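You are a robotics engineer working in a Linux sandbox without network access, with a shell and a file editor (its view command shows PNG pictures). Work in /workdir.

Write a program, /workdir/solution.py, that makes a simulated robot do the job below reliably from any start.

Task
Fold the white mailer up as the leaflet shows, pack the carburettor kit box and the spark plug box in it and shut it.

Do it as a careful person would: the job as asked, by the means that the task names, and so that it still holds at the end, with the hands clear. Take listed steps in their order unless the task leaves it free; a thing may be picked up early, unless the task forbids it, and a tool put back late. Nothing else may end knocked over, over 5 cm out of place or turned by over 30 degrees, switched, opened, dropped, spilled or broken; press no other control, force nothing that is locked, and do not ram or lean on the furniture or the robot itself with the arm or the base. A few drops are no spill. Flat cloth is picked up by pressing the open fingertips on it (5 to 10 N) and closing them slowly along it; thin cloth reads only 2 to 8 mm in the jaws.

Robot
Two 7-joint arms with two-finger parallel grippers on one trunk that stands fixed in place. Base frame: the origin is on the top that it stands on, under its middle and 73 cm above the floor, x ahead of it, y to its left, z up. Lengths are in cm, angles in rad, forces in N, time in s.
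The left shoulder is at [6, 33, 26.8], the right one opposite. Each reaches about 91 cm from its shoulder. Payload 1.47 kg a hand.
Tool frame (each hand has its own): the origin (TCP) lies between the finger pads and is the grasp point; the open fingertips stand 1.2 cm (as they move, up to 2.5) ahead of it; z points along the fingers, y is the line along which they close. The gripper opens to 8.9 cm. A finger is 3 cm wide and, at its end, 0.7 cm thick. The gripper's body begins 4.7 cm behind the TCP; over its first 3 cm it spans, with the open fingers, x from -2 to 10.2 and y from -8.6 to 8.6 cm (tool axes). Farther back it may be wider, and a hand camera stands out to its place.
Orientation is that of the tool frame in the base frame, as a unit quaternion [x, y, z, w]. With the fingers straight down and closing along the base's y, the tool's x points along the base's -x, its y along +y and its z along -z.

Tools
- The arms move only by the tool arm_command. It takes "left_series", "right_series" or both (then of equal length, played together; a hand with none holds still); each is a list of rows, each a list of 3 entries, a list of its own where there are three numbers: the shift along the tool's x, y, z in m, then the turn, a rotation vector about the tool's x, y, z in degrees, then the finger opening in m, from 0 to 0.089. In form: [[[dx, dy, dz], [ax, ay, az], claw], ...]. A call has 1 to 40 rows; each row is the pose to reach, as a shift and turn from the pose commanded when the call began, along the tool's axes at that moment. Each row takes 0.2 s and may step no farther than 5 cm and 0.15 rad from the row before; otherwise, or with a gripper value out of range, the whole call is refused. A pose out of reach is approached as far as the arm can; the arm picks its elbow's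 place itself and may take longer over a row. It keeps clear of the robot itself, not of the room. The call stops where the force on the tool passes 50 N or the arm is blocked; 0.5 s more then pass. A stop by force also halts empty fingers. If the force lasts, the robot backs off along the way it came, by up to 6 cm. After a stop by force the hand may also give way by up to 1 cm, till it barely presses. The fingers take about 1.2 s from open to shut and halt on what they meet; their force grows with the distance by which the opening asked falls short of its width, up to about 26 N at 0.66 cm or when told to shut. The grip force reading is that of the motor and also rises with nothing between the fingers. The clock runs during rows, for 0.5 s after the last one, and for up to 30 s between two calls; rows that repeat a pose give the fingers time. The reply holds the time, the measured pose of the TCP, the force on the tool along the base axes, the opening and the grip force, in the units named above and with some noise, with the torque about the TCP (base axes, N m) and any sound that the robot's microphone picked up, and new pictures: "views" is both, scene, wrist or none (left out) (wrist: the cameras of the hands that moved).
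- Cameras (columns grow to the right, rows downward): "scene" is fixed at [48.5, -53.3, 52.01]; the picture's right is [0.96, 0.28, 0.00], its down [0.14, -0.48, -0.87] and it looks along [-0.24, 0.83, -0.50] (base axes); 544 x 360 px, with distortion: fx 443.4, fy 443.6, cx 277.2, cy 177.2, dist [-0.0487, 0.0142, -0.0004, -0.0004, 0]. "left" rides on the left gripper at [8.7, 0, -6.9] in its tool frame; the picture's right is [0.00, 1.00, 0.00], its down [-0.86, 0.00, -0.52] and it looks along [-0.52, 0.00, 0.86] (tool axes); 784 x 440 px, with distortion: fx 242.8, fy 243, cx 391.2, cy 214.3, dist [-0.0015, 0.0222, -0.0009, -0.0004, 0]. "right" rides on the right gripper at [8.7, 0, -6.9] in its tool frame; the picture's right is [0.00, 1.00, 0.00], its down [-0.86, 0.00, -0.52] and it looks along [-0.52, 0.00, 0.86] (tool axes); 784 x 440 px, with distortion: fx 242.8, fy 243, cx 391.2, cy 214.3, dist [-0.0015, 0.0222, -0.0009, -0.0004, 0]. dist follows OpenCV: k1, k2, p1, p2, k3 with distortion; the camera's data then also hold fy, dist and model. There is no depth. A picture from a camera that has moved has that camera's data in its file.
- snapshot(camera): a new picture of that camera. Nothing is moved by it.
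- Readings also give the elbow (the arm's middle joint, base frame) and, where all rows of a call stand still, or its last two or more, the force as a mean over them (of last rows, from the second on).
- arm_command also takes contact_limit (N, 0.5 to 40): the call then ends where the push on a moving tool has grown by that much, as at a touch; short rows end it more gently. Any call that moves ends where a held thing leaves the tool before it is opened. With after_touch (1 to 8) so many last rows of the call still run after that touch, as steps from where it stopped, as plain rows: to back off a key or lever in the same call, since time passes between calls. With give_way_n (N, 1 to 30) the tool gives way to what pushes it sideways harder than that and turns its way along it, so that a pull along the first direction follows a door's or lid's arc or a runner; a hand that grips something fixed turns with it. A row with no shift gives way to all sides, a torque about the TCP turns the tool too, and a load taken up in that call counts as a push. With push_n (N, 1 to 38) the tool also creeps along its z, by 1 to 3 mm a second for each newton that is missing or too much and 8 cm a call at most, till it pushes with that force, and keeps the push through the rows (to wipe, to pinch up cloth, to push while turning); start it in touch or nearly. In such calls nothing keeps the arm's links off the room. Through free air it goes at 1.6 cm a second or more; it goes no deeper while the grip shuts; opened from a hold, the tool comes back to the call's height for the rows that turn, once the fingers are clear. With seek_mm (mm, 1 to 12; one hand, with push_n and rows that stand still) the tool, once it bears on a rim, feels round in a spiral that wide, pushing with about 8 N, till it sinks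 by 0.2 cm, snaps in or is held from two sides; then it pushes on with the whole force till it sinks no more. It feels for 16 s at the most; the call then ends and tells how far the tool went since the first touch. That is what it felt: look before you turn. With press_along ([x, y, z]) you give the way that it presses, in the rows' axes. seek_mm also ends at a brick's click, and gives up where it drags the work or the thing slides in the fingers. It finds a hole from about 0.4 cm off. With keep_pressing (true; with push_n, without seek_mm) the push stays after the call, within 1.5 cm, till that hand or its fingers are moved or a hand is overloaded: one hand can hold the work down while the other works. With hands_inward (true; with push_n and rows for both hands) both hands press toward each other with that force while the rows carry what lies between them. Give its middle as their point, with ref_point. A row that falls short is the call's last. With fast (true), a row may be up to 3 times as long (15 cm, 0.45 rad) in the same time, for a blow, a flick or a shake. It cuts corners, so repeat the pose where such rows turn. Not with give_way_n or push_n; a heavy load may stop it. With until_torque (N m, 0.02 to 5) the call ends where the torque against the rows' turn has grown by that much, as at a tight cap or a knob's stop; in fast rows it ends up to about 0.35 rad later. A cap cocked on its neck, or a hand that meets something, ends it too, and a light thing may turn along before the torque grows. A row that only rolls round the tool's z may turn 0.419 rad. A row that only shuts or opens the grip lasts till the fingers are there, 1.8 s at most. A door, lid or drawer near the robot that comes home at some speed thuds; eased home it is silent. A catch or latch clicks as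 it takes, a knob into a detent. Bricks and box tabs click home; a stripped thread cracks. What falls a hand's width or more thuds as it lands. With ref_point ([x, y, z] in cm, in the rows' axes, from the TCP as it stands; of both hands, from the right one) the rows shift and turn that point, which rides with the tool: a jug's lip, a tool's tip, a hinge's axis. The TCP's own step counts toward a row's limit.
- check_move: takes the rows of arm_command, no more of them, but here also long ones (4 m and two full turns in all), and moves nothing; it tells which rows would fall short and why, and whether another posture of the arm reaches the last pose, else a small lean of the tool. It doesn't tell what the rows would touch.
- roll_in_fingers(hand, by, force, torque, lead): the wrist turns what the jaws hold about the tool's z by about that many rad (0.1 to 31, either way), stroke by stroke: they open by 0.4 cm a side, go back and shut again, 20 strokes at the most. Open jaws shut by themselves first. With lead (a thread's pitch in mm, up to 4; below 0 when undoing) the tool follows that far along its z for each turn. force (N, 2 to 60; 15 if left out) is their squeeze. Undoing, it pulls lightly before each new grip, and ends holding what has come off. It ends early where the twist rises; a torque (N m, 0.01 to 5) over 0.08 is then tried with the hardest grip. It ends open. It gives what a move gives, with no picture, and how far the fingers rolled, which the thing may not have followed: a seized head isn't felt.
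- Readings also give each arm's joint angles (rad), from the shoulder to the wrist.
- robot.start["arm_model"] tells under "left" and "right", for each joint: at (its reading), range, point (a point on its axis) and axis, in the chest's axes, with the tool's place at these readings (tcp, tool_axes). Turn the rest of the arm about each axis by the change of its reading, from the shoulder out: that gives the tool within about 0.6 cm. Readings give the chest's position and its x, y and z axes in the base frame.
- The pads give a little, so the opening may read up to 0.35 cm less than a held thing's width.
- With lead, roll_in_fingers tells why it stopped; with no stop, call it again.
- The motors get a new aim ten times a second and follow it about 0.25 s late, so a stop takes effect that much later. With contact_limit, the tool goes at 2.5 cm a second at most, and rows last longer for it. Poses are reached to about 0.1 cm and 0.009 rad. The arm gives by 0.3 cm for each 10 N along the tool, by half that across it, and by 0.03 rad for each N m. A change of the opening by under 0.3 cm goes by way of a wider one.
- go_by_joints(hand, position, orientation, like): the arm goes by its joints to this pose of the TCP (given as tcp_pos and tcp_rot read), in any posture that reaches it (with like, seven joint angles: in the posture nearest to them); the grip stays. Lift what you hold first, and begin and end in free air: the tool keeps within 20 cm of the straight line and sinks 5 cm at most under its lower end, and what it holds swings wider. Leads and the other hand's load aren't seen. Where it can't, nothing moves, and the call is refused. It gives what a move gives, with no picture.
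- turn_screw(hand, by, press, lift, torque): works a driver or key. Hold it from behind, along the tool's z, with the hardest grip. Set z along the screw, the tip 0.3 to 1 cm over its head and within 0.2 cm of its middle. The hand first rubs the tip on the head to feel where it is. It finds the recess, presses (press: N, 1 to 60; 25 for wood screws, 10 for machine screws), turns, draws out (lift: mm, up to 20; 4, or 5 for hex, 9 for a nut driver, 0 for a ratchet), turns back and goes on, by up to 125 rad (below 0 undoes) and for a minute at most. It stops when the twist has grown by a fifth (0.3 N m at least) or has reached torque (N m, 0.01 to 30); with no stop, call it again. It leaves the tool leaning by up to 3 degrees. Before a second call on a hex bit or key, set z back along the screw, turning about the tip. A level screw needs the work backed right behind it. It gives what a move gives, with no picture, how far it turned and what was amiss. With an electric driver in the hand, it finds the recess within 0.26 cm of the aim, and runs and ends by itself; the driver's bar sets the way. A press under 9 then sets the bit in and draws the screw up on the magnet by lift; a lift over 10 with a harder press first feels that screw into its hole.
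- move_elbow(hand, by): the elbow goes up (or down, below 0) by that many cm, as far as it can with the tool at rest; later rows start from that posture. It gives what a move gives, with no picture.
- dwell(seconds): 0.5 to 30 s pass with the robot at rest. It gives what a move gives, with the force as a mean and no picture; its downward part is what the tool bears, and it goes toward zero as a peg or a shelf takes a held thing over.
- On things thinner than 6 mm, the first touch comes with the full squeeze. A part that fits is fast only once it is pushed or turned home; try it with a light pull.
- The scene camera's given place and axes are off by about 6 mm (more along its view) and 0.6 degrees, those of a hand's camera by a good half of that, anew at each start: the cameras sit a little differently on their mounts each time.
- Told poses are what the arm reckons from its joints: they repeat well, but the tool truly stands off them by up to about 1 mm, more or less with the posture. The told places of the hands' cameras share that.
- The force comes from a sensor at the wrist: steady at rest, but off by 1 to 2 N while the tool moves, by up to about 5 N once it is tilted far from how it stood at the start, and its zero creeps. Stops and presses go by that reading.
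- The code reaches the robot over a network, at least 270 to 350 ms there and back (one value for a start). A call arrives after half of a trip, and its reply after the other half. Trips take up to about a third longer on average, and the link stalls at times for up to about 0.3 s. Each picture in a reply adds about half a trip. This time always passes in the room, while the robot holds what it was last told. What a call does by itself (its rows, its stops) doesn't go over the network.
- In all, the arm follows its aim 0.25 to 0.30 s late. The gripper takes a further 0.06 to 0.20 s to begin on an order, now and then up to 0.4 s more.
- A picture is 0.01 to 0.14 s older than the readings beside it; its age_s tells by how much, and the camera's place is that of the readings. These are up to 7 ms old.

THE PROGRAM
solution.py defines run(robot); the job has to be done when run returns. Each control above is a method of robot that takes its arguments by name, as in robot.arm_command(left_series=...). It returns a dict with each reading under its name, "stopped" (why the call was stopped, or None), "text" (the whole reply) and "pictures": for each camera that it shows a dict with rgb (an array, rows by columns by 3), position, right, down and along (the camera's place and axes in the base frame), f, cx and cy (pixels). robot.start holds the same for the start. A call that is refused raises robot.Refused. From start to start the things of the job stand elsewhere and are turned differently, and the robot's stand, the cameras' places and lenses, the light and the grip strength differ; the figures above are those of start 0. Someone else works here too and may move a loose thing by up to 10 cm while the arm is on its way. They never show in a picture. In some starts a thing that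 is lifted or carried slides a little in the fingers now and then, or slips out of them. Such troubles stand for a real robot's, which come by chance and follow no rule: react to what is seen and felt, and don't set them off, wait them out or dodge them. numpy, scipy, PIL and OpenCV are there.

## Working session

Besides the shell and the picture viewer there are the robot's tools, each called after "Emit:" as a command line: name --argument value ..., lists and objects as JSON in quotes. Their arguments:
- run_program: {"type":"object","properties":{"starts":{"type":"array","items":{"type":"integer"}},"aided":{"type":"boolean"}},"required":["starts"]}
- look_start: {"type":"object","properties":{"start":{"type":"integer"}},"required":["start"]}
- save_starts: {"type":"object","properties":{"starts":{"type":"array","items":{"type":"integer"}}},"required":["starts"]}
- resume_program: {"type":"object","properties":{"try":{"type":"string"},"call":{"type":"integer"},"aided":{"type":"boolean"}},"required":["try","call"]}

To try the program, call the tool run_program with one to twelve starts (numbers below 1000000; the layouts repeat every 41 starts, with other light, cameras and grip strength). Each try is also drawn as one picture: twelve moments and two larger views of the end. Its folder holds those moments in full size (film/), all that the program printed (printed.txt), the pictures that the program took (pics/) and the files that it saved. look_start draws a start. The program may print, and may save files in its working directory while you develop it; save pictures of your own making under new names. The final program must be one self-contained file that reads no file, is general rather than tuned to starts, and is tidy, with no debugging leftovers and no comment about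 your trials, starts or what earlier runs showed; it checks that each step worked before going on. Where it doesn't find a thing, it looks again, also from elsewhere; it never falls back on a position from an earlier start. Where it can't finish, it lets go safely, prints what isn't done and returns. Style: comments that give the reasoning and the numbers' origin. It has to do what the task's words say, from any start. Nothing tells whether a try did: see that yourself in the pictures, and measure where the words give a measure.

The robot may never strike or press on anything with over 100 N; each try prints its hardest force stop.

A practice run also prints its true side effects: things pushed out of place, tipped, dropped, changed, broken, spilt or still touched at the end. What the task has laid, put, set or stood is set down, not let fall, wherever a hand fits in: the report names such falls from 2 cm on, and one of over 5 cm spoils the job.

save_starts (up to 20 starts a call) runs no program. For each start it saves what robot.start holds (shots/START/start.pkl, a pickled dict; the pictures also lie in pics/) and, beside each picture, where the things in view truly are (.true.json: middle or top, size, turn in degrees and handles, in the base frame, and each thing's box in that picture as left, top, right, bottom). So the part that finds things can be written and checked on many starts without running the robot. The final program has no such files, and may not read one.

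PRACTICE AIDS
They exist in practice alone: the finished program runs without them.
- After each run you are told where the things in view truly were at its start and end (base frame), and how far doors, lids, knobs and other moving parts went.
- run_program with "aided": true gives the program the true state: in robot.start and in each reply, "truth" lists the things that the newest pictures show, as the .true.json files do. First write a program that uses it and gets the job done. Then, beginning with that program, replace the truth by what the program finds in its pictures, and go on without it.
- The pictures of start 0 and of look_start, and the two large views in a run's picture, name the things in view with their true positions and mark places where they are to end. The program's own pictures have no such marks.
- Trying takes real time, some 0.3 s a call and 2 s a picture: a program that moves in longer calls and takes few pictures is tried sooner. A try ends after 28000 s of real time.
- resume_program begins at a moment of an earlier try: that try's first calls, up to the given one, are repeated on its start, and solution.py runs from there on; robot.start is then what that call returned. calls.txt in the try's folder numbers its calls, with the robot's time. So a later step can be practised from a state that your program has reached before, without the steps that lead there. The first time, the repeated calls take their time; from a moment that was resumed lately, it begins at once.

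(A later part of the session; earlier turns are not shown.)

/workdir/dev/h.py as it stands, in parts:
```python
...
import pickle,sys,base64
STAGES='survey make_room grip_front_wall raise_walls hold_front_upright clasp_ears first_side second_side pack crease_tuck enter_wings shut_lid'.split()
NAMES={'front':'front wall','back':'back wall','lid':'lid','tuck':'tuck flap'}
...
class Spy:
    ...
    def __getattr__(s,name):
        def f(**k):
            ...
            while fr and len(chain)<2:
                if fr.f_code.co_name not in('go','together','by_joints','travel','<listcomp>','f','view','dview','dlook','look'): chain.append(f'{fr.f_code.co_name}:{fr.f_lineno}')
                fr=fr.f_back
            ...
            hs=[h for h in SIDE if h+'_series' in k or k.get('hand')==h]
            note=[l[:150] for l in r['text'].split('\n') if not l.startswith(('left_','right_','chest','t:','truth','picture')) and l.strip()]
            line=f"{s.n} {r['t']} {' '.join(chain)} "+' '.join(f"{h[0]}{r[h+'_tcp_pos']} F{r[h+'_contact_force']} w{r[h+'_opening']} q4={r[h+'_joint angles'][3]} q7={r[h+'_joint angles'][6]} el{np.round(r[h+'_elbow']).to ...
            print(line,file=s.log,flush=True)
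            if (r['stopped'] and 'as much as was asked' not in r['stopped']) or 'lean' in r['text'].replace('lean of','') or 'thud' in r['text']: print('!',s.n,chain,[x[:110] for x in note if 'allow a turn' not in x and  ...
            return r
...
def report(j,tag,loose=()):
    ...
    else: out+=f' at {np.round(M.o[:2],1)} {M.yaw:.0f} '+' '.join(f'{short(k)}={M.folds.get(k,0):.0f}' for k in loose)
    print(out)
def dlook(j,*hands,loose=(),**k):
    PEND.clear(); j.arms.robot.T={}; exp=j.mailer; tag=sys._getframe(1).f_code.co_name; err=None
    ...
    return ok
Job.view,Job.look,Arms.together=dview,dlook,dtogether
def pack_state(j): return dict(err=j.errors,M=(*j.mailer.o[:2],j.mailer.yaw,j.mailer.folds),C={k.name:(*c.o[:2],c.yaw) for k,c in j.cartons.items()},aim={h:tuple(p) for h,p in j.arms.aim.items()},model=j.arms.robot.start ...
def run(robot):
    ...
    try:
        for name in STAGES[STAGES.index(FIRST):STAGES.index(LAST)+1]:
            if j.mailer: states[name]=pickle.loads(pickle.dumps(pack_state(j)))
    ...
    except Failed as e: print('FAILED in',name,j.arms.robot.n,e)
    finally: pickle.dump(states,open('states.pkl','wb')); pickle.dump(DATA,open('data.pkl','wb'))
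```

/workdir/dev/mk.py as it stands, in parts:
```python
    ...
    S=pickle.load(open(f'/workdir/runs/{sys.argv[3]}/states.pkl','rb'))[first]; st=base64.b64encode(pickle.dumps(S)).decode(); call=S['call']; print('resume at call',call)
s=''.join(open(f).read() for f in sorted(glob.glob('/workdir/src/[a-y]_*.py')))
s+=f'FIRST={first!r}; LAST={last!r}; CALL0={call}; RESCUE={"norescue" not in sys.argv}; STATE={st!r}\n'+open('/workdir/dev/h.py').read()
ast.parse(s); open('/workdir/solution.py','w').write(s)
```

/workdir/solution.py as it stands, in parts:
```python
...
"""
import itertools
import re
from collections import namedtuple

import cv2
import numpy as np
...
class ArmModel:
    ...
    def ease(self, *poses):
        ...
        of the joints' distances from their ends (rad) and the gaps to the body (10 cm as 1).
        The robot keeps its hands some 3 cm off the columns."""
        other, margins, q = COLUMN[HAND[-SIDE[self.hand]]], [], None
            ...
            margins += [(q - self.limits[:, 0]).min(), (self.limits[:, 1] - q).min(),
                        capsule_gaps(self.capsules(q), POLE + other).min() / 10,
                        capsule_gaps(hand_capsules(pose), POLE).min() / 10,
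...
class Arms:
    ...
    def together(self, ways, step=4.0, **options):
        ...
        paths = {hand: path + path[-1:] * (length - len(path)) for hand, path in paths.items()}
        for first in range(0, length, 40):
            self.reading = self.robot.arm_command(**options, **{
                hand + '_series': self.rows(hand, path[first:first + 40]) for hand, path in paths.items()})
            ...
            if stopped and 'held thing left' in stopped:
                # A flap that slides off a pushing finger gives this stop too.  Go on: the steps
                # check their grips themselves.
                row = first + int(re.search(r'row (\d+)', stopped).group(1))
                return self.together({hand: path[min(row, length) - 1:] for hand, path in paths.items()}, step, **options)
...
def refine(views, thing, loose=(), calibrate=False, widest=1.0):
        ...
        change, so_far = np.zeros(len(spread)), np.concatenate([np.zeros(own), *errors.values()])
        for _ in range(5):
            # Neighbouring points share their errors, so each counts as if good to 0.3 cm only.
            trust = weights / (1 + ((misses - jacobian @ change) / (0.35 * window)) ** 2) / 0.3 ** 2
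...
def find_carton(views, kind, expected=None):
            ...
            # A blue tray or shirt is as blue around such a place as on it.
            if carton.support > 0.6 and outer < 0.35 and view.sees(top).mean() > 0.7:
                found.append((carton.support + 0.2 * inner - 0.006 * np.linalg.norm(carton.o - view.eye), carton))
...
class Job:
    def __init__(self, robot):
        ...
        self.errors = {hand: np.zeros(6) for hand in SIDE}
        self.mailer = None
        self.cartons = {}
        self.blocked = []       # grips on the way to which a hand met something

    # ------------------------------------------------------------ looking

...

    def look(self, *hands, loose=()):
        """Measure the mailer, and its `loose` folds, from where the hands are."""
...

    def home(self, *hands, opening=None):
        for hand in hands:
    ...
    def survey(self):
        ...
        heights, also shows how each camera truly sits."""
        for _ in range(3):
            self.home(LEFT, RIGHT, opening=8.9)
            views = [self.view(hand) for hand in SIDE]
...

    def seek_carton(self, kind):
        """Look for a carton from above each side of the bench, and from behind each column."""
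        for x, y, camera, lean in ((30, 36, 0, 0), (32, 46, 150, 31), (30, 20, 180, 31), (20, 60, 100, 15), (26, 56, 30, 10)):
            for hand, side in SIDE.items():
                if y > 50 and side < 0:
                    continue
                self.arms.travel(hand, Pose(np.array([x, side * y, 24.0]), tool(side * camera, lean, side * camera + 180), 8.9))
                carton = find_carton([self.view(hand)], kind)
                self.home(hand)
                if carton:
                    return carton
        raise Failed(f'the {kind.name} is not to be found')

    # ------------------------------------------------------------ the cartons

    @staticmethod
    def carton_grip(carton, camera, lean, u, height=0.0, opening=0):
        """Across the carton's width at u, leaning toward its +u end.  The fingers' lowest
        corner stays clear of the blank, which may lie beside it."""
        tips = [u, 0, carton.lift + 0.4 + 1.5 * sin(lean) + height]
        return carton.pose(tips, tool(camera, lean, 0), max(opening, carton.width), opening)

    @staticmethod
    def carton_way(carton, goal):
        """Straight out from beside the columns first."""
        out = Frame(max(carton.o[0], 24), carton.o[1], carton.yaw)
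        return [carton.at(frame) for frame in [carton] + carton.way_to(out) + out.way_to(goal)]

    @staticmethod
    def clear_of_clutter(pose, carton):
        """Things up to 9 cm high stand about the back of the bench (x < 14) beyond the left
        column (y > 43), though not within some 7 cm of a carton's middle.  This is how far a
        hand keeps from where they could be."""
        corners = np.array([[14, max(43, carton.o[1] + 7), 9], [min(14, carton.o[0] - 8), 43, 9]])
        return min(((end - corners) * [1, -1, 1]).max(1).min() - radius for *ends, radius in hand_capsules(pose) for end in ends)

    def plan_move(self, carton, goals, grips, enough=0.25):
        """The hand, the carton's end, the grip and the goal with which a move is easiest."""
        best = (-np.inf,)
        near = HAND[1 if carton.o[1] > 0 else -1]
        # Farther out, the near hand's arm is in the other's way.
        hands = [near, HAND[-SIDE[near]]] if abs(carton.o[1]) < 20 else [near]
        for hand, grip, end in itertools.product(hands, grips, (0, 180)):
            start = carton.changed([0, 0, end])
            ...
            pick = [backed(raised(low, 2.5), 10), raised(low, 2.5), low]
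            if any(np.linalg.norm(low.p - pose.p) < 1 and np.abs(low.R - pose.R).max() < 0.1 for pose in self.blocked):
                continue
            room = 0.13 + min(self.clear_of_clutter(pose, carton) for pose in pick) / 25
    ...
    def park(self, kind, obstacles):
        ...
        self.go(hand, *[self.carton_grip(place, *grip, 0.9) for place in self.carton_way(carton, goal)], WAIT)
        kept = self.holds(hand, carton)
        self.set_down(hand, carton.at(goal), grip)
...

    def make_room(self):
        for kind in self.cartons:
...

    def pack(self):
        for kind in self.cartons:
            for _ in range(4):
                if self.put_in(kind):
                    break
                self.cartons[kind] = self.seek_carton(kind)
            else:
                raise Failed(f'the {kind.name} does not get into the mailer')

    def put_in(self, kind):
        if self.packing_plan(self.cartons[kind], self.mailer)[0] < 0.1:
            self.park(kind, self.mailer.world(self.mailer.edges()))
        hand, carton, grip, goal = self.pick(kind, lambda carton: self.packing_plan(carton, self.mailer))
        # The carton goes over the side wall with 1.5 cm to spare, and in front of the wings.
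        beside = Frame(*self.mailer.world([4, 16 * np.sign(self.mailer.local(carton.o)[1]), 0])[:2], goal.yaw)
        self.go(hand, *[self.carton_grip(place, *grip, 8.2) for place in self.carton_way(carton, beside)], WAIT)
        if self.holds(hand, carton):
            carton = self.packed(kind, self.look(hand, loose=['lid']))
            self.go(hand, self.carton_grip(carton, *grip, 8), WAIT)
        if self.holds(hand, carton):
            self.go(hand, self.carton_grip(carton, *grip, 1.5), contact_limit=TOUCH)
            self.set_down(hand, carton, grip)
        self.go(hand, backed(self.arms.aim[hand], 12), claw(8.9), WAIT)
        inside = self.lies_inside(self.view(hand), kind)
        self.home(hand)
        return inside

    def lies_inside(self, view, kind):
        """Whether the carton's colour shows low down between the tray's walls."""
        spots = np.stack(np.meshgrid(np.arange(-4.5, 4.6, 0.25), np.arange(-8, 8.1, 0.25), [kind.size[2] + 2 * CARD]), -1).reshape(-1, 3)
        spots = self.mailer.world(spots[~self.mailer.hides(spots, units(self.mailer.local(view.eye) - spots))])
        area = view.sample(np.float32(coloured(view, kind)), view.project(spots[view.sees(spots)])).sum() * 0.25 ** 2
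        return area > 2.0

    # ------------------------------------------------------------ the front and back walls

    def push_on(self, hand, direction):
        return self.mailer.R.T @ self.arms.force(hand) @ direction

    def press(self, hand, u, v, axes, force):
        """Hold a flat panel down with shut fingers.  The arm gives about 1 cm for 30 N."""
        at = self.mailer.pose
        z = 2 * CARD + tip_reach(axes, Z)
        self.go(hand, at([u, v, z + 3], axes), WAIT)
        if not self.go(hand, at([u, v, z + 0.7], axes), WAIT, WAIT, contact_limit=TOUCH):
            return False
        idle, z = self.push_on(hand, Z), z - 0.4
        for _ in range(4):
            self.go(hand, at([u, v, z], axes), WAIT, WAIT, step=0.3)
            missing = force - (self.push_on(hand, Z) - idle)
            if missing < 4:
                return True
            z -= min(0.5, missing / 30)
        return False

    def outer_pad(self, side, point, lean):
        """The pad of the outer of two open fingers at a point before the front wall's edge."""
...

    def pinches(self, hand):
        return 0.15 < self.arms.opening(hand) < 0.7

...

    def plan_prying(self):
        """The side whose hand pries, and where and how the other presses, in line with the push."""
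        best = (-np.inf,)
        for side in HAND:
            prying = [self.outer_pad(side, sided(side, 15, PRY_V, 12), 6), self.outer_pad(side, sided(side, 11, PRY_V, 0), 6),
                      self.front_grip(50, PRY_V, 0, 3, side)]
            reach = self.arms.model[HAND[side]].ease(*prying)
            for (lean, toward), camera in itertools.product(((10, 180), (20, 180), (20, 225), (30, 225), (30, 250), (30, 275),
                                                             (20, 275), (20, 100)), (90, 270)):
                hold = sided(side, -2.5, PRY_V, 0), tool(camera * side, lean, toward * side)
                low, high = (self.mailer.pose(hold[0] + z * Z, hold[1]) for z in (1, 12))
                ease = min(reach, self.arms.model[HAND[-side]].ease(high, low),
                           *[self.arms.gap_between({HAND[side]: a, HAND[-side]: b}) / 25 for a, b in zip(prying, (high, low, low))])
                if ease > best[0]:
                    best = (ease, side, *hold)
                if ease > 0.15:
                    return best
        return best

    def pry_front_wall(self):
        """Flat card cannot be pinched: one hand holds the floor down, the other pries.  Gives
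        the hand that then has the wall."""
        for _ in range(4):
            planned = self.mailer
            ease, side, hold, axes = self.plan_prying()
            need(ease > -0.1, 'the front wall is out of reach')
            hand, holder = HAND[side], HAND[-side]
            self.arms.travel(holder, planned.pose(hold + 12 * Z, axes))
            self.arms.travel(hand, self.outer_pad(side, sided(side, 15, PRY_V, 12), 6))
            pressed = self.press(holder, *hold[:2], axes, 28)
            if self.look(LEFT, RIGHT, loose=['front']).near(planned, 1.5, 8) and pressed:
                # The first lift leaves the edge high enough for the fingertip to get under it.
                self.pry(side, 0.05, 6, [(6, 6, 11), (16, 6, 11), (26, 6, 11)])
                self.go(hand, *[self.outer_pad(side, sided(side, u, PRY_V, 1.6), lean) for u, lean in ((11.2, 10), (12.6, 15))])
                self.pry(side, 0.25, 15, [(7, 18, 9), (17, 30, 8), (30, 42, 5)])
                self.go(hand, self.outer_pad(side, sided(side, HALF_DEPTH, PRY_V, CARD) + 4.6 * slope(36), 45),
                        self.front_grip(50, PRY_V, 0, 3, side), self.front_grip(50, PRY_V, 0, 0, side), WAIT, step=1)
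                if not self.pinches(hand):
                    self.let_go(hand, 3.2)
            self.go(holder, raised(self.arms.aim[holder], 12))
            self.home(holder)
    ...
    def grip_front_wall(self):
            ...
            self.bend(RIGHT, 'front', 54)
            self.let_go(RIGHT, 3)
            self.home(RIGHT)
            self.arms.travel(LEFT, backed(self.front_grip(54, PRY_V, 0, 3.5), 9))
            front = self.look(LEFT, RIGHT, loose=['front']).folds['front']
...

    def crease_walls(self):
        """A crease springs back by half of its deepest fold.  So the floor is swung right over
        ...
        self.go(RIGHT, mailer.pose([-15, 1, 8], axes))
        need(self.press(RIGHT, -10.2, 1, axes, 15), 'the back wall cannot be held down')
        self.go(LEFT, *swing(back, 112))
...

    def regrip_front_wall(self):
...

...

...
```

View /workdir/dev/v.png

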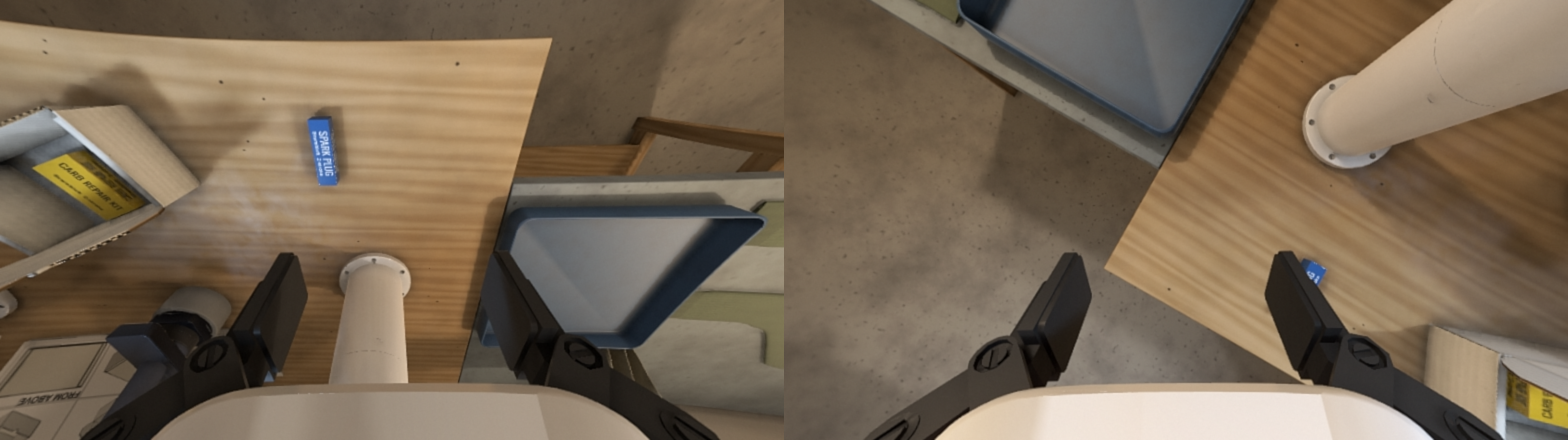

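```bash
cd /workdir/dev; cp -r ../src src_063; cat > x.py <<'E'
from ed import *
sub(G,"import itertools\nimport re\nfrom collections import namedtuple\n","import itertools\nimport re\nfrom collections import namedtuple\nfrom contextlib import suppress\n")
sub(D,"if carton.support > 0.6 and outer","if carton.support > 0.6 - 0.25 * inner and outer")
sub(A,"capsule_gaps(self.capsules(q), POLE + other).min() / 10,","(capsule_gaps(self.capsules(q), POLE + other).min() - 2) / 10,")
sub(A,"The robot keeps its hands some 3 cm off the columns.","The robot keeps its links some 2 cm off its body, and its hands 3 cm off the columns.")
sub(A,"""        for first in range(0, length, 40):
""","""        holding = [hand for hand, path in paths.items() if self.aim[hand].claw == path[-1].claw == 0 and self.opening(hand) > 0.15]
        for first in range(0, length, 40):
""")
sub(A,"""                # A flap that slides off a pushing finger gives this stop too.  Go on: the steps
                # check their grips themselves.
""","""                # A flap that slides off a pushing finger gives this stop too; then go on.
                need(all(self.opening(hand) > 0.1 for hand in holding), 'what was held slipped out of the fingers')
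""")
# ---- looking
between(J,"    def look(self","    def home(self",'''    def look(self, *hands, loose=(), thorough=False):
        """Measure the mailer, and its `loose` folds, from where the hands are.  If it is not as
        expected, try other folds and places ever farther off."""
        views = self.views = [self.view(hand) for hand in hands]

        def fitted(start):
            return refine(views, refine(views, start, loose), loose, widest=0.4)

        def refolded():
            return [best.bent({name: best.folds.get(name, 0) + by}) for name in loose for by in (-40, -25, -12, 12, 25, 40)]

        best = fitted(self.mailer)
        for starts in (refolded, lambda: search_places(views, self.mailer, 2.8, 8, 0.7),
                       lambda: search_places(views, self.mailer, 13.2, 40, 1.2), refolded):
            if best.support > 0.5 and not thorough:
                break
            best = max([best, *map(fitted, starts())], key=lambda fit: fit.support + 0.03 * (fit is best))
        need(best.support > 0.35, 'the mailer is not to be seen as it should be')
        self.mailer = best
        return best

''')
sub(J,"""        self.mailer = None
        self.cartons = {}
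        self.blocked = []       # grips on the way to which a hand met something
""","""        self.mailer = None
        self.views = []         # the pictures of the last look
        self.cartons = {}
        self.blocked = []       # poses that a hand did not get to, and does not try again
""")
sub(J,"""            if any(np.linalg.norm(low.p - pose.p) < 1 and np.abs(low.R - pose.R).max() < 0.1 for pose in self.blocked):
""","""            if self.is_blocked(low):
""")
between(J,"        near = HAND[1 if carton.o[1] > 0 else -1]","        for hand, grip, end in",'''        # More than 20 cm into the other half, the other arm is in the way.
        hands = [HAND[side] for side in sorted(HAND, key=lambda side: -side * carton.o[1])
                 if min(side * place.o[1] for place in [carton] + goals) > -20]
''')
between(J,"    def seek_carton(self","    # ------------------------------------------------------------ the cartons",'''    def seek_carton(self, kind):
        """Look for a carton from above each side of the bench, and from behind each column."""
        for x, y, camera, lean in ((30, 36, 0, 0), (34, 20, 0, 10), (30, 20, 180, 31), (32, 46, 150, 31), (26, 56, 30, 10), (20, 60, 100, 15)):
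            for hand, side in SIDE.items():
                if y > 50 and side < 0:
                    continue
                self.arms.travel(hand, Pose(np.array([x, side * y, 24.0]), tool(side * camera, lean, side * camera + 180 * (camera > 0)), 8.9))
                carton = find_carton([self.view(hand)], kind)
                self.home(hand)
                if carton:
                    return carton
        raise Failed(f'the {kind.name} is not to be found')

    # ------------------------------------------------------------ holding and letting go

    def is_blocked(self, pose):
        return any(np.linalg.norm(pose.p - other.p) < 1 and np.abs(pose.R - other.R).max() < 0.1 for other in self.blocked)

    def pinches(self, hand, thickness=2 * CARD):
        return -0.15 < self.arms.opening(hand) - thickness < 0.4

    def take_hold(self, what, hands, grip, wide, away, thickness=2 * CARD, loose=()):
        """Look from `away` cm before a part of the mailer, then grip it.  `grip(side, opening)`
        gives the pose on the mailer as last seen."""
        def both(way, **options):
            return self.arms.together({hand: way(SIDE[hand]) for hand in hands}, **options)

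        planned = self.mailer
        both(lambda side: [backed(grip(side, wide), away), WAIT])
        need(self.look(LEFT, RIGHT, loose=loose).near(planned, 3, 10), 'the mailer has been moved')
        both(lambda side: [backed(grip(side, wide), 5.5)])
        need(both(lambda side: [grip(side, wide)], contact_limit=TOUCH), f'a finger ran into {what}')
        both(lambda side: [WAIT, grip(side, 0), WAIT, WAIT])
        need(all(self.pinches(hand, thickness) for hand in hands), f'the fingers missed {what}')

    def let_go(self, hand, opening, away=9):
        self.go(hand, claw(opening), WAIT, WAIT, backed(self.arms.aim[hand], away)._replace(claw=None))

    def carry(self, hand, panel, *goals):
        """Move the holding hand so that the mailer goes through these states."""
        self.go(hand, *[self.mailer.riding(panel, self.arms.aim[hand], goal) for goal in goals])
        self.mailer = goals[-1]

    def slide(self, hand, frame):
        self.carry(hand, 'floor', *[self.mailer.at(step) for step in self.mailer.way_to(frame)])

    def bend(self, hand, panel, angle):
        self.carry(hand, panel, *[self.mailer.bent({panel: a}) for a in steps(self.mailer.folds[panel], angle, 7)])

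    def withdraw(self):
        """Wherever the hands are, set down what they carry, open them and draw them back."""
        for hand in SIDE:
            pose, opening = self.arms.pose(hand), self.arms.opening(hand)
            self.arms.aim[hand] = pose._replace(claw=self.arms.aim[hand].claw)
            with suppress(Failed):
                if self.arms.aim[hand].claw == 0 and opening > 1.7:
                    self.go(hand, Pose(np.r_[pose.p[:2], 2.7], None, None), contact_limit=3)
            with suppress(Failed):
                if pose.p[2] < 20:
                    self.let_go(hand, min(8.9, opening + 2))
                    self.go(hand, raised(self.arms.aim[hand], max(0, 18 - self.arms.aim[hand].p[2])))
        self.home(LEFT, RIGHT, opening=8.9)

''')
between(J,"    def pinches(self, hand):\n        return 0.15","    def plan_prying(self)","")
between(J,"    def let_go(self, hand, opening, away=9):\n        self.go(hand, claw(opening), WAIT, WAIT, backed(self.arms.aim[hand], away)._replace(claw=None))\n\n    # ------------------------------------------------------------ the sides","    # ------------------------------------------------------------ the sides","")
# ---- cartons
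between(J,"        kept = self.holds(hand, carton)","    def make_room(self)",'''        need(self.holds(hand, carton), f'the {kind.name} slipped out of the fingers')
        self.cartons[kind] = carton.at(goal)
        self.set_down(hand, carton.at(goal), grip)
        self.go(hand, raised(self.arms.aim[hand], 13))
        self.home(hand, opening=8.9)

''')
between(J,"    def pack(self):","    # ------------------------------------------------------------ the front and back walls",'''    def pack(self):
        for _ in range(5):
            self.arms.together({hand: [self.mailer.pose(sided(side, 3, 11.5, 15), tool(0, 8, 0), 6), WAIT] for hand, side in SIDE.items()})
            self.look(LEFT, RIGHT)
            missing = [kind for kind in self.cartons if not any(self.lies_inside(view, kind) for view in self.views)]
            self.home(LEFT, RIGHT)
            if not missing:
                return
            self.restore(WORK[-1])
            self.put_in(missing[0])
        raise Failed('a box does not get into the mailer')

    def put_in(self, kind):
        if self.packing_plan(self.cartons[kind], self.mailer)[0] < 0.1:
            self.park(kind, self.mailer.world(self.mailer.edges()))
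        hand, carton, grip, goal = self.pick(kind, lambda carton: self.packing_plan(carton, self.mailer))
        # The carton travels low, in case it slips.  It rises beside the tray, in front of the
        # wings, and goes over the side wall with 2 cm to spare.
        side = np.sign(self.mailer.local(carton.o)[1])
        beside = carton.at(Frame(*self.mailer.world(sided(side, 4, 19, 0))[:2], goal.yaw))
        self.go(hand, *[self.carton_grip(place, *grip, 2.8) for place in self.carton_way(carton, beside)], WAIT)
        for _ in range(3):
            tray = self.look(LEFT, RIGHT)
            carton = self.packed(kind, tray)
            need(self.holds(hand, carton), f'the {kind.name} slipped out of the fingers')
            self.go(hand, self.carton_grip(beside, *grip, 8.6), self.carton_grip(carton, *grip, 8.3), self.carton_grip(carton, *grip, 7))
            if self.go(hand, self.carton_grip(carton, *grip, 2), contact_limit=TOUCH):
                self.set_down(hand, carton, grip)
                self.go(hand, backed(self.arms.aim[hand], 12))
                self.go(hand, self.mailer.pose(sided(SIDE[hand], 3, 11.5, 15), tool(0, 8, 0), 6))
                return
            self.go(hand, self.carton_grip(carton, *grip, 8.3), self.carton_grip(beside, *grip, 8.6), WAIT)
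        self.go(hand, self.carton_grip(beside, *grip, 2.8), contact_limit=3)
        raise Failed(f'the {kind.name} does not go down into the mailer')

    def lies_inside(self, view, kind):
        """Whether the carton's colour shows low down between the tray's walls."""
        spots = np.stack(np.meshgrid(np.arange(-4.5, 4.6, 0.25), np.arange(-8, 8.1, 0.25), [kind.size[2] + 2 * CARD]), -1).reshape(-1, 3)
        spots = self.mailer.world(spots[~self.mailer.hides(spots, units(self.mailer.local(view.eye) - spots))])
        area = view.sample(np.float32(coloured(view, kind)), view.project(spots[view.sees(spots)])).sum() * 0.25 ** 2
        return area > 2.0

''')
# ---- press
between(J,"    def press(self","    def outer_pad(",'''    def press(self, hand, u, v, axes, force):
        """Hold a flat panel down with shut fingers.  The arm gives about 1 cm for 30 N, and also
        sideways; that is made up for, as a fingertip that slides under load jams."""
        at = self.mailer.pose
        tips = np.array([u, v, 2 * CARD + tip_reach(axes, Z)])
        self.go(hand, at(tips + 3 * Z, axes), WAIT)
        need(self.go(hand, at(tips + 0.7 * Z, axes), WAIT, WAIT, contact_limit=TOUCH), 'something lies on the card')
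        idle, tips = self.arms.force(hand), tips - 0.35 * Z
        for _ in range(5):
            self.go(hand, at(tips, axes), WAIT, WAIT, step=0.3)
            felt = (self.arms.force(hand) - idle) @ self.mailer.R
            if felt[2] > force - 4:
                return
            tips = tips + [*np.clip(0.03 * felt[:2], -0.2, 0.2), -min(0.45, (force - felt[2]) / 30)]
        raise Failed('the card cannot be held down')

''')
sub(J,"need(self.press(RIGHT, -10.2, 1, axes, 15), 'the back wall cannot be held down')","self.press(RIGHT, -10.2, 1, axes, 15)")
between(J,"    def plan_prying(self)","    def crease_walls(self)",'''    def plan_prying(self):
        """The side whose hand pries, and how the other presses, in line with the push, so that
        the arms do not meet.  An upright press is the firmest, so those come first."""
        best = (-np.inf,)
        for side in HAND:
            prying = [self.outer_pad(side, sided(side, 15, PRY_V, 12), 6), self.outer_pad(side, sided(side, 11, PRY_V, 0), 6),
                      self.front_grip(50, PRY_V, 0, 3, side)]
            reach = self.arms.model[HAND[side]].ease(*prying)
            for (lean, toward), camera in itertools.product(((10, 180), (20, 180), (20, 225), (20, 250), (30, 225), (30, 250),
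                                                             (30, 275), (20, 275), (20, 100)), (90, 270)):
                hold = sided(side, -2.5, PRY_V, 0), tool(camera * side, lean, toward * side)
                low, high = (self.mailer.pose(hold[0] + z * Z, hold[1]) for z in (1, 12))
                ease = min(reach, self.arms.model[HAND[-side]].ease(high, low),
                           *[self.arms.gap_between({HAND[side]: a, HAND[-side]: b}) / 25 for a, b in zip(prying, (high, low, low))])
                if ease > best[0] and not self.is_blocked(high):
                    best = (ease, side, *hold)
                if best[0] > 0.15:
                    return best
        return best

    def pry_front_wall(self):
        """Flat card cannot be pinched: one hand holds the floor down, the other pries.  Gives
        the hand that then has the wall."""
        planned = self.mailer
        ease, side, hold, axes = self.plan_prying()
        need(ease > -0.1, 'the front wall is out of reach')
        hand, holder = HAND[side], HAND[-side]
        self.blocked.append(planned.pose(hold + 12 * Z, axes))
        self.arms.travel(holder, self.blocked[-1])
        self.arms.travel(hand, self.outer_pad(side, sided(side, 15, PRY_V, 12), 6))
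        self.press(holder, *hold[:2], axes, 28)
        self.blocked.pop()
        need(self.look(LEFT, RIGHT).near(planned, 1.5, 8), 'the mailer has been moved')
        # The first lift leaves the edge high enough for the fingertip to get under it.
        self.pry(side, 0.05, 6, [(6, 6, 11), (16, 6, 11), (26, 6, 11)])
        self.go(hand, *[self.outer_pad(side, sided(side, u, PRY_V, 1.6), lean) for u, lean in ((11.2, 10), (12.6, 15))])
        self.pry(side, 0.25, 15, [(7, 18, 9), (17, 30, 8), (30, 42, 5)])
        self.go(hand, self.outer_pad(side, sided(side, HALF_DEPTH, PRY_V, CARD) + 4.6 * slope(36), 45),
                self.front_grip(50, PRY_V, 0, 3, side), self.front_grip(50, PRY_V, 0, 0, side), WAIT, step=1)
        need(self.pinches(hand), 'the front wall did not come up')
        self.mailer = self.mailer.bent({'front': 50})
        self.go(holder, raised(self.arms.aim[holder], 12))
        self.home(holder)
        return hand

    def take_front_wall(self, v, lean):
        self.take_hold('the front wall', [LEFT], lambda _, opening: self.front_grip(self.mailer.folds['front'], v, lean, opening),
                       3.2, 8, loose=['front', 'back'] if self.mailer.folds.get('back', 0) > 20 else ['front'])

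''')
between(J,"    def regrip_front_wall(self)","    # ------------------------------------------------------------ the ears",'''    def raise_walls(self):
        # Below 45 degrees there is no room for a finger under the wall.
        if self.mailer.folds.get('front', 0) < 45:
            self.make_room()
            if self.pry_front_wall() == RIGHT:
                # Creased, the wall stays up for the left hand to take over.
                self.slide(RIGHT, HAND_OVER)
                self.bend(RIGHT, 'front', 105)
                self.arms.dwell(2)
                self.bend(RIGHT, 'front', 54)
                self.let_go(RIGHT, 3)
                self.home(RIGHT)
        if not self.pinches(LEFT):
            self.take_front_wall(PRY_V, 0)
        self.crease_walls()
        self.slide(LEFT, WORK[-1])
        self.let_go(LEFT, 3.2, 8)
        self.go(RIGHT, self.lookout(-1), WAIT)
        need(self.look(RIGHT, LEFT, loose=['back', 'front']).folds['back'] > 65, 'the back wall does not stay up')

    def hold_front_upright(self):
        """The left hand takes the wall's +v end, to leave the -v side to the other hand."""
        self.take_front_wall(5.3, 25)
        if not self.mailer.near(WORK[-1], 1.5, 4):
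            self.slide(LEFT, WORK[-1])
        # Past upright, the front wall would be in the way of the side walls' tops.
        self.bend(LEFT, 'front', 90)
        self.bend(LEFT, 'front', 86)
        self.go(RIGHT, self.lookout(-1), WAIT)
        self.look(RIGHT, LEFT, loose=['back'])

''')
between(J,"        for forward in (0.8, 0.4, 0.4):","    # ------------------------------------------------------------ the sides",'''        sink = (87.5 - back) / 13
        u, z = u + 0.8 * sink, z - sink
        self.go(RIGHT, self.ear_grip(u + 0.1, z - 0.6), WAIT, WAIT, self.ear_grip(u, z - 0.1), WAIT, step=0.25)
        self.mailer = self.mailer.bent({'back': 87, 'front': 87, **dict.fromkeys(ears, 90)})
        self.let_go(LEFT, 2.5)

    def true_up_walls(self):
        """The side wall's top only fits between the front and back walls if neither leans
        inward, and its tab only latches with the back wall above 82 degrees."""
        for _ in range(4):
            need(self.pinches(RIGHT), 'the ears slipped out of the fingers')
            folds = self.look(LEFT, RIGHT, loose=['back', 'front']).folds
            need(min(folds['back'], folds['front']) > 76, 'an ear slipped out of the fingers')
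            steepest = max(folds['back'], folds['front'])
            if steepest < 90 and folds['back'] > 84:
                return
            self.go(RIGHT, raised(self.arms.aim[RIGHT], (steepest - 88.5) / 13), WAIT, WAIT)
        need(steepest < 91 and folds['back'] > 82, 'the front and back walls do not stand upright')

''')
sub(J,"""        z -= 0.1
        sink""","""        sink""")
sub(J,"u, z = u + 0.8 * sink, z - sink\n        self.go(RIGHT, self.ear_grip(u + 0.1, z - 0.6), WAIT, WAIT, self.ear_grip(u, z - 0.1), WAIT, step=0.25)","u, z = u + 0.8 * sink, z - sink\n        self.go(RIGHT, self.ear_grip(u + 0.1, z - 0.7), WAIT, WAIT, self.ear_grip(u, z - 0.2), WAIT, step=0.25)")
sub(J,"""        # The ear's tip sinks by 1 cm for each 13 degrees that the wall rises.
""","""        need(back > 63, 'the back wall has sunk back')
        # The ear's tip sinks by 1 cm for each 13 degrees that the wall rises.
""")
# ---- sides
between(J,"    def roll_flap(self, side)","    def astride(self",'''    def jaws(self, side, *rows):
        """A path of the open fingers across a side flap.  Each row: v and z of the inner
        fingertip, then of the outer."""
        def pose(inner, outer):
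            apart = outer - inner
            return self.mailer.pose(sided(side, FLAP_U, *(inner + outer) / 2),
                                    tool(0, np.degrees(np.arctan2(-apart[1], apart[0])), 90 * side), np.linalg.norm(apart))

        rows = np.array(rows, float)
        return [pose(row[:2], row[2:]) for a, b in zip(rows, rows[1:])
                for row in np.linspace(a, b, int(np.abs(b - a).max() / 0.7) + 2)[1:]]

    def roll_flap(self, side):
        """The fingers come astride the flap.  The outer one keeps the outer wall upright while
        the inner one rolls the rest over the ears and down."""
        hand, astride = HAND[side], (7, 8.95, 10.5, 5.45)
        if self.is_curled(side):
            self.go(hand, *self.jaws(side, (20, 16, 23.5, 12.5), (20, 13, 23.5, 7), (13, 8.5, 17, 2.5), (9.5, 9.5, 13.5, 4), astride), WAIT)
        else:
            self.raise_flap(side)
            self.go(hand, *self.jaws(side, (7, 8.95, 7.02, 8.93), astride), WAIT, WAIT, WAIT)
        # Should the tab not latch, the flap springs back to this curl.
        self.mailer = self.mailer.bent({('outer', side): 45, ('top', side): 49, ('inner', side): 55})
        self.go(hand, *self.jaws(side, astride, (6, 6.8, 9.6, 3.7), (5.8, 5, 9.55, 3.4), (6.2, 3.2, 9.55, 3.2)))

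    def is_curled(self, side):
        return ('inner', side) in self.mailer.folds

''')
sub(J,"""        for _ in range(3):
            self.go(hand, self.astride(side, 1.9, 2.4), WAIT, WAIT)""","""        for _ in range(5):
            self.go(hand, self.astride(side, 1.9, 2.4), WAIT, WAIT)""")
between(J,"    def first_side(self)","    # ------------------------------------------------------------ the lid",'''    def first_side(self):
        self.hold_front_upright()
        self.clasp_ears()
        self.go(LEFT, Pose(np.array([34.0, 24, 20]), tool(330, 10, 90), 0))
        self.slide(RIGHT, WORK[1])
        self.go(LEFT, self.lookout(1), WAIT)
        self.true_up_walls()
        if not self.is_curled(1):
            self.fold_ears(1, 170)
        self.roll_flap(1)
        self.latch(1)
        # The left hand takes over at the finished wall, which now keeps the front and the back up.
        self.go(LEFT, self.astride(1, 2.2, 0.95, 0), WAIT, WAIT)
        self.let_go(RIGHT, 3)
        self.go(RIGHT, Pose(np.array([32.0, -22, 18]), tool(0, 20, 270), 0))
        self.mailer = self.mailer.bent({'front': 86, 'back': 88, ('back ear', -1): 72, ('front ear', -1): 85})

    def take_side_wall(self, u, z):
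        self.take_hold('the side wall', [LEFT], lambda side, opening: self.astride(side, z, 0.95, opening, u), 4, 11, 0.85)

    def restore(self, frame):
        """Slide the tray back to its place if it has been moved."""
        if not self.mailer.near(frame, 2.5, 8):
            self.take_side_wall(2, 3.2)
            self.slide(LEFT, frame)
            self.let_go(LEFT, 3)
            self.home(LEFT)

    def second_side(self):
        if not self.pinches(LEFT, 0.85):
            self.take_side_wall(-2, 2.2)
        self.slide(LEFT, WORK[-1])
        self.go(RIGHT, self.lookout(-1), WAIT)
        self.look(RIGHT, LEFT, loose=['back', 'front', ('back ear', -1), ('front ear', -1)])
        need(self.pinches(LEFT, 0.85), 'the side wall slipped out of the fingers')
        if not self.is_curled(-1):
            # The back ear could not be overbent enough while its wall leant back.
            axes, path = tool(0, 48, -90), self.ear_path(-1, 'back', 60, 170)
            self.go(RIGHT, *[self.mailer.pose(point, axes) for point in ((0, -17, 9), (-1, -15, 3.5))], *path)
            self.arms.dwell(2)
            self.go(RIGHT, *path[-2::-1], self.mailer.pose([FLAP_U, -15, 5], axes))
        self.roll_flap(-1)
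        self.latch(-1)
        self.mailer = self.mailer.bent({'front': 85, 'back': 89.5})
        self.arms.together({hand: [self.astride(side, 2.2, 0.95, 4), WAIT, WAIT, backed(self.astride(side, 2.2, 0.95, 4), 12)]
                            for hand, side in SIDE.items()})

''')
between(J,"        self.go(LEFT, backed(self.astride(1, 3.2, 0.95, 4, u=2), 11), WAIT)","        self.carry(RIGHT, 'tuck'",'''        self.take_side_wall(2, 3.2)
        self.slide(LEFT, WORK[-1])
        self.take_hold('the tuck', [RIGHT], lambda _, opening: self.tuck_grip(opening), 3.5, 9)
        # Leaning the lid forward first keeps the hand's camera away from the pole.
        states = [{'lid': a} for a in steps(self.mailer.folds.get('lid', 0), 26, 6)] \\
            + [{'back': 90, 'lid': 26 - a / 5, 'tuck': a} for a in steps(self.mailer.folds.get('tuck', 0), 84, 7)] \\
            + [{'back': 91, 'lid': 10, 'tuck': a} for a in steps(84, 40, 7)]
''')
sub(J,"""        self.let_go(RIGHT, 3)
        self.go(RIGHT, HOME[RIGHT]._replace(claw=3.5))
        self.mailer = self.mailer.bent({'lid': 8, 'tuck': 43})""","""        need(self.pinches(RIGHT), 'the tuck slipped out of the fingers')
        self.let_go(RIGHT, 3)
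        self.go(RIGHT, HOME[RIGHT]._replace(claw=3.5))
        self.mailer = self.mailer.bent({'lid': 7, 'tuck': 39})""")
between(J,"        self.arms.together({hand: [backed(self.wing_grip(side, 3.5), 7), WAIT]","        def state(lid_fold",'''        self.restore(SQUARE)
        self.take_hold('a wing', [LEFT, RIGHT], self.wing_grip, 3.5, 7, loose=['lid', 'tuck'])
        lid, wing = self.mailer.folds['lid'], self.mailer.folds.get(('wing', 1), 0)

''')
sub(J,"np.interp(a, [0, 96], [lid, 6]), a) for a in steps(0, 96, 7)]","np.interp(a, [wing, 96], [lid, 6]), a) for a in steps(wing, 96, 7)]")
sub(J,"""self.mailer.way_to(SHUT)])
""","""self.mailer.way_to(SHUT)])
        need(self.pinches(LEFT) and self.pinches(RIGHT), 'a wing slipped out of the fingers')
""")
sub(J,"""    def shut_lid(self):
        at = self.mailer.pose
""","""    def shut_lid(self):
        self.enter_wings()
        at = self.mailer.pose
""")
open('/workdir/src/z_run.py','w').write('''

# Each stage can begin with the hands free.  After a mishap the mailer is measured anew, with
# the folds that may have changed, and the stage is begun again.
STAGES = [('find the mailer and the two boxes', Job.survey, None),
          ('raise the front and back walls', Job.raise_walls, ['front', 'back']),
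          ('fold the ears and the first side wall', Job.first_side, ['front', 'back']),
          ('fold the second side wall', Job.second_side, ['front', 'back']),
          ('pack the two boxes', Job.pack, []),
          ('bend the tuck', Job.crease_tuck, ['lid', 'tuck']),
          ('shut the lid with its wings and tuck inside', Job.shut_lid, ['lid', 'tuck', ('wing', 1), ('wing', -1)])]
TRIES = 5


def attempt(job, stage, loose):
    for number in range(TRIES):
        try:
            if number and loose is not None:
                job.look(LEFT, RIGHT, loose=loose, thorough=True)
            stage(job)
            return True
        except (Failed, job.arms.robot.Refused) as trouble:
            print(f'Trouble: {trouble}.')
            with suppress(Failed, job.arms.robot.Refused):
                job.withdraw()
    return False


def run(robot):
    job = Job(robot)
    for number, (_, stage, loose) in enumerate(STAGES):
        if not attempt(job, stage, loose):
            print('Not done:', '; '.join(name for name, _, _ in STAGES[number:]) + '.')
            return
    print('The mailer is folded, packed and shut.')
''')
sub('dev/mk.py',"[a-y]_*.py","[a-z]_*.py")
sub('dev/mk.py','RESCUE={"norescue" not in sys.argv}; ','RESCUE=False; VERBOSE={"v" in sys.argv}; ')
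sub('dev/mk.py',"+open('/workdir/dev/h.py').read()","+open('/workdir/dev/h.py').read()+(open('/workdir/dev/inject.py').read() if 'inject' in sys.argv else '')")
between(H,"STAGES='survey","NAMES=","")
sub(H,"    print(out)\n","""    print(out,file=j.arms.robot.log)
    bad='base' in T and (np.abs(d[:2]).max()>.35 or abs(wrap(M.yaw-T['base']['yaw']))>1.5 or any(abs(M.folds.get(k,0)-T[NAMES[k]]['now'])>4 for k in loose if isinstance(k,str) and NAMES[k] in T))
    if VERBOSE or bad or M.support<.5 or 'LOST' in tag: print(out)
""")
sub(H,"call=j.arms.robot.n)","call=j.arms.robot.n)")
between(H,"        for name in STAGES[STAGES.index","    finally:","""        names=[s[1].__name__ for s in STAGES]
        for _,stage,loose in STAGES[names.index(FIRST):names.index(LAST)+1]:
            name=stage.__name__
            if j.mailer: states[name]=pickle.loads(pickle.dumps(pack_state(j)))
            print('==',name,j.arms.robot.n,j.arms.reading['t'],file=j.arms.robot.log)
            if not attempt(j,stage,loose): print('FAILED in',name,j.arms.robot.n); return
            if name=='survey':
                report(j,name); T=j.arms.robot.T
                for k,c in j.cartons.items():
                    if k.name in T and np.abs(c.o[:2]-T[k.name]['centre'][:2]).max()>.7: print('carton off',k.name,c.o[:2]-T[k.name]['centre'][:2])
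        print('ALL DONE',j.arms.reading['t'])
""")
sub(H,"not in('go','together',","not in('dtogether','both','go','together',")
sub(H,"if (r['stopped'] and 'as much as was asked' not in r['stopped'])","if (r['stopped'] and 'as much as was asked' not in r['stopped'] and 'held thing' not in r['stopped'])")
sub(H,"for l in r['text'].split('\\n') if not l.startswith(","for l in r['text'].split('\\n') if 'allow a turn' not in l and not l.startswith(")
sub(H,"Job.view,Job.look,Arms.together=dview,dlook,dtogether","""_withdraw=Job.withdraw
def dwithdraw(j): print('  withdraw at call',j.arms.robot.n); _withdraw(j)
Job.withdraw=dwithdraw
Job.view,Job.look,Arms.together=dview,dlook,dtogether""")
E
python x.py; cd ..; python dev/mk.py survey shut_lid -; python -m pyflakes solution.py 2>/dev/null | head; python dev/t3.py 8 0 24 32 30 26 35 40 19 6 5 14 33 | cut -d'|' -f1; for s in 1 24 26 27 30 35 40 6; do echo -n "$s: "; grep -E 'press_top|click' runs/063_start$s/log.txt | sed -E 's/.* ([lr])\[[^]]*\] F\[[^,]*,[^,]*, ([^]]*)\] w([0-9.]*)(.*(click))?.*/\1\2\/\3\5/' | tr '\n' ' '; echo; done
```

```text
8 [22.2, 23.9] 71 pry l 0.16 [-0.1 -0.3] 
0 [24.9, 16.9] 79 pry l 0.21 [-0.3  0. ] 
24 [23.2, 19.5] 55 pry l 0.22 [ 0.  -0.5] 
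32 [22.5, 28.1] 71 pry l 0.21 [ 0.  -0.5] 
30 [20.0, 26.6] 103 pry l 0.18 [-0.1 -0.3] 
26 [26.2, 21.4] 64 pry l 0.16 [-0.2 -0.2] 
35 [15.6, 7.8] 62 pry r 0.15 [-0.1 -0.3] 
40 [20.3, 5.5] 62 pry r 0.20 [0.  0.5] 
19 [20.1, 5.8] 69 pry l 0.18 [ 0.  -0.3] 
6 [15.7, -2.4] 89 pry l 0.16 [-0.2  0. ] 
5 [27.7, 17.8] 76 pry l 0.15 [-0.3  0. ] 
14 [28.6, 19.9] 74 pry l 0.20 [-0.2 -0.2] 
33 [21.5, 17.9] 82 pry l 0.27 [-0.2 -0.2] 
1: l16.6/2.75 l20.9/2.79 l27.4/2.79 l13.9/1.85 l28.2/1.8 l8.3/2.49 l21.1/2.53 l24.8/2.55 l10.4/1.43click l21.6/1.47 l28.8/1.47 r14.6/2.68 r22.4/2.75 r27.8/2.75 r14.1/1.72 r28.8/1.72 r12.3/2.24 r19.9/2.44 r27.1/2.44 r11.4/1.41click r22.2/1.43 r28.7/1.47 
24: l16.0/2.71 l20.9/2.76 l26.5/2.76 l9.5/1.4click l18.7/1.44 l27.5/1.44 r16.3/2.71 r21.0/2.76 r26.8/2.76 r13.4/1.8 r28.3/1.8 r10.2/2.48 r20.0/2.52 r27.4/2.56 r10.3/1.48click r19.7/1.48 r29.7/1.51 
26: l12.7/2.72 l20.3/2.75 l24.1/2.75 l8.2/1.44click l17.4/1.44 l26.6/1.47 r15.0/2.75 r24.2/2.8 r11.0/1.41click r21.7/1.44 r28.1/1.44 
27: l17.9/2.81 l20.3/2.84 l25.0/2.84 l14.5/1.71 l27.5/1.71 l10.8/2.49 l22.5/2.49 l11.5/1.51click l21.9/1.57 l28.8/1.57 r14.6/2.73 r23.0/2.73 r28.3/2.73 r10.2/1.45click r21.8/1.48 r28.5/1.51 
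30: l15.2/2.81 l20.2/2.87 l23.6/2.87 l13.6/1.91 l25.0/1.91 l9.1/2.57 l20.9/2.61 l10.4/1.49click l20.0/1.52 l25.6/1.52 r11.0/2.67 r20.4/2.71 r25.7/2.71 r9.1/1.49click r18.1/1.52 r28.2/1.49 
35: l14.4/2.79 l23.7/2.83 l11.6/1.48click l21.8/1.52 l27.4/1.52 r13.6/2.79 r20.4/2.83 r26.9/2.83 r10.5/1.52click r19.9/1.52 r29.5/1.56 
40: l15.9/2.85 l20.4/2.91 l26.7/2.91 l10.9/1.43 l21.5/1.43 l29.4/1.49 l9.4/2.51 l19.7/2.57 l28.0/2.57 l10.0/1.49click l19.2/1.49 l29.8/1.52 r10.6/2.67 r15.1/2.76 r23.7/2.76 r4.8/1.43click r15.5/1.49 r24.8/1.49 
6: l14.4/2.77 l21.5/2.85 l25.1/2.85 l14.5/1.67 l25.5/1.67 l28.9/1.67 l8.8/2.47 l19.5/2.51 l25.1/2.55 l10.4/1.48click l19.7/1.48 l27.7/1.52 r11.5/2.7 r20.2/2.74 r27.6/2.74 r9.6/1.41click r18.7/1.44 r30.7/1.44 
```

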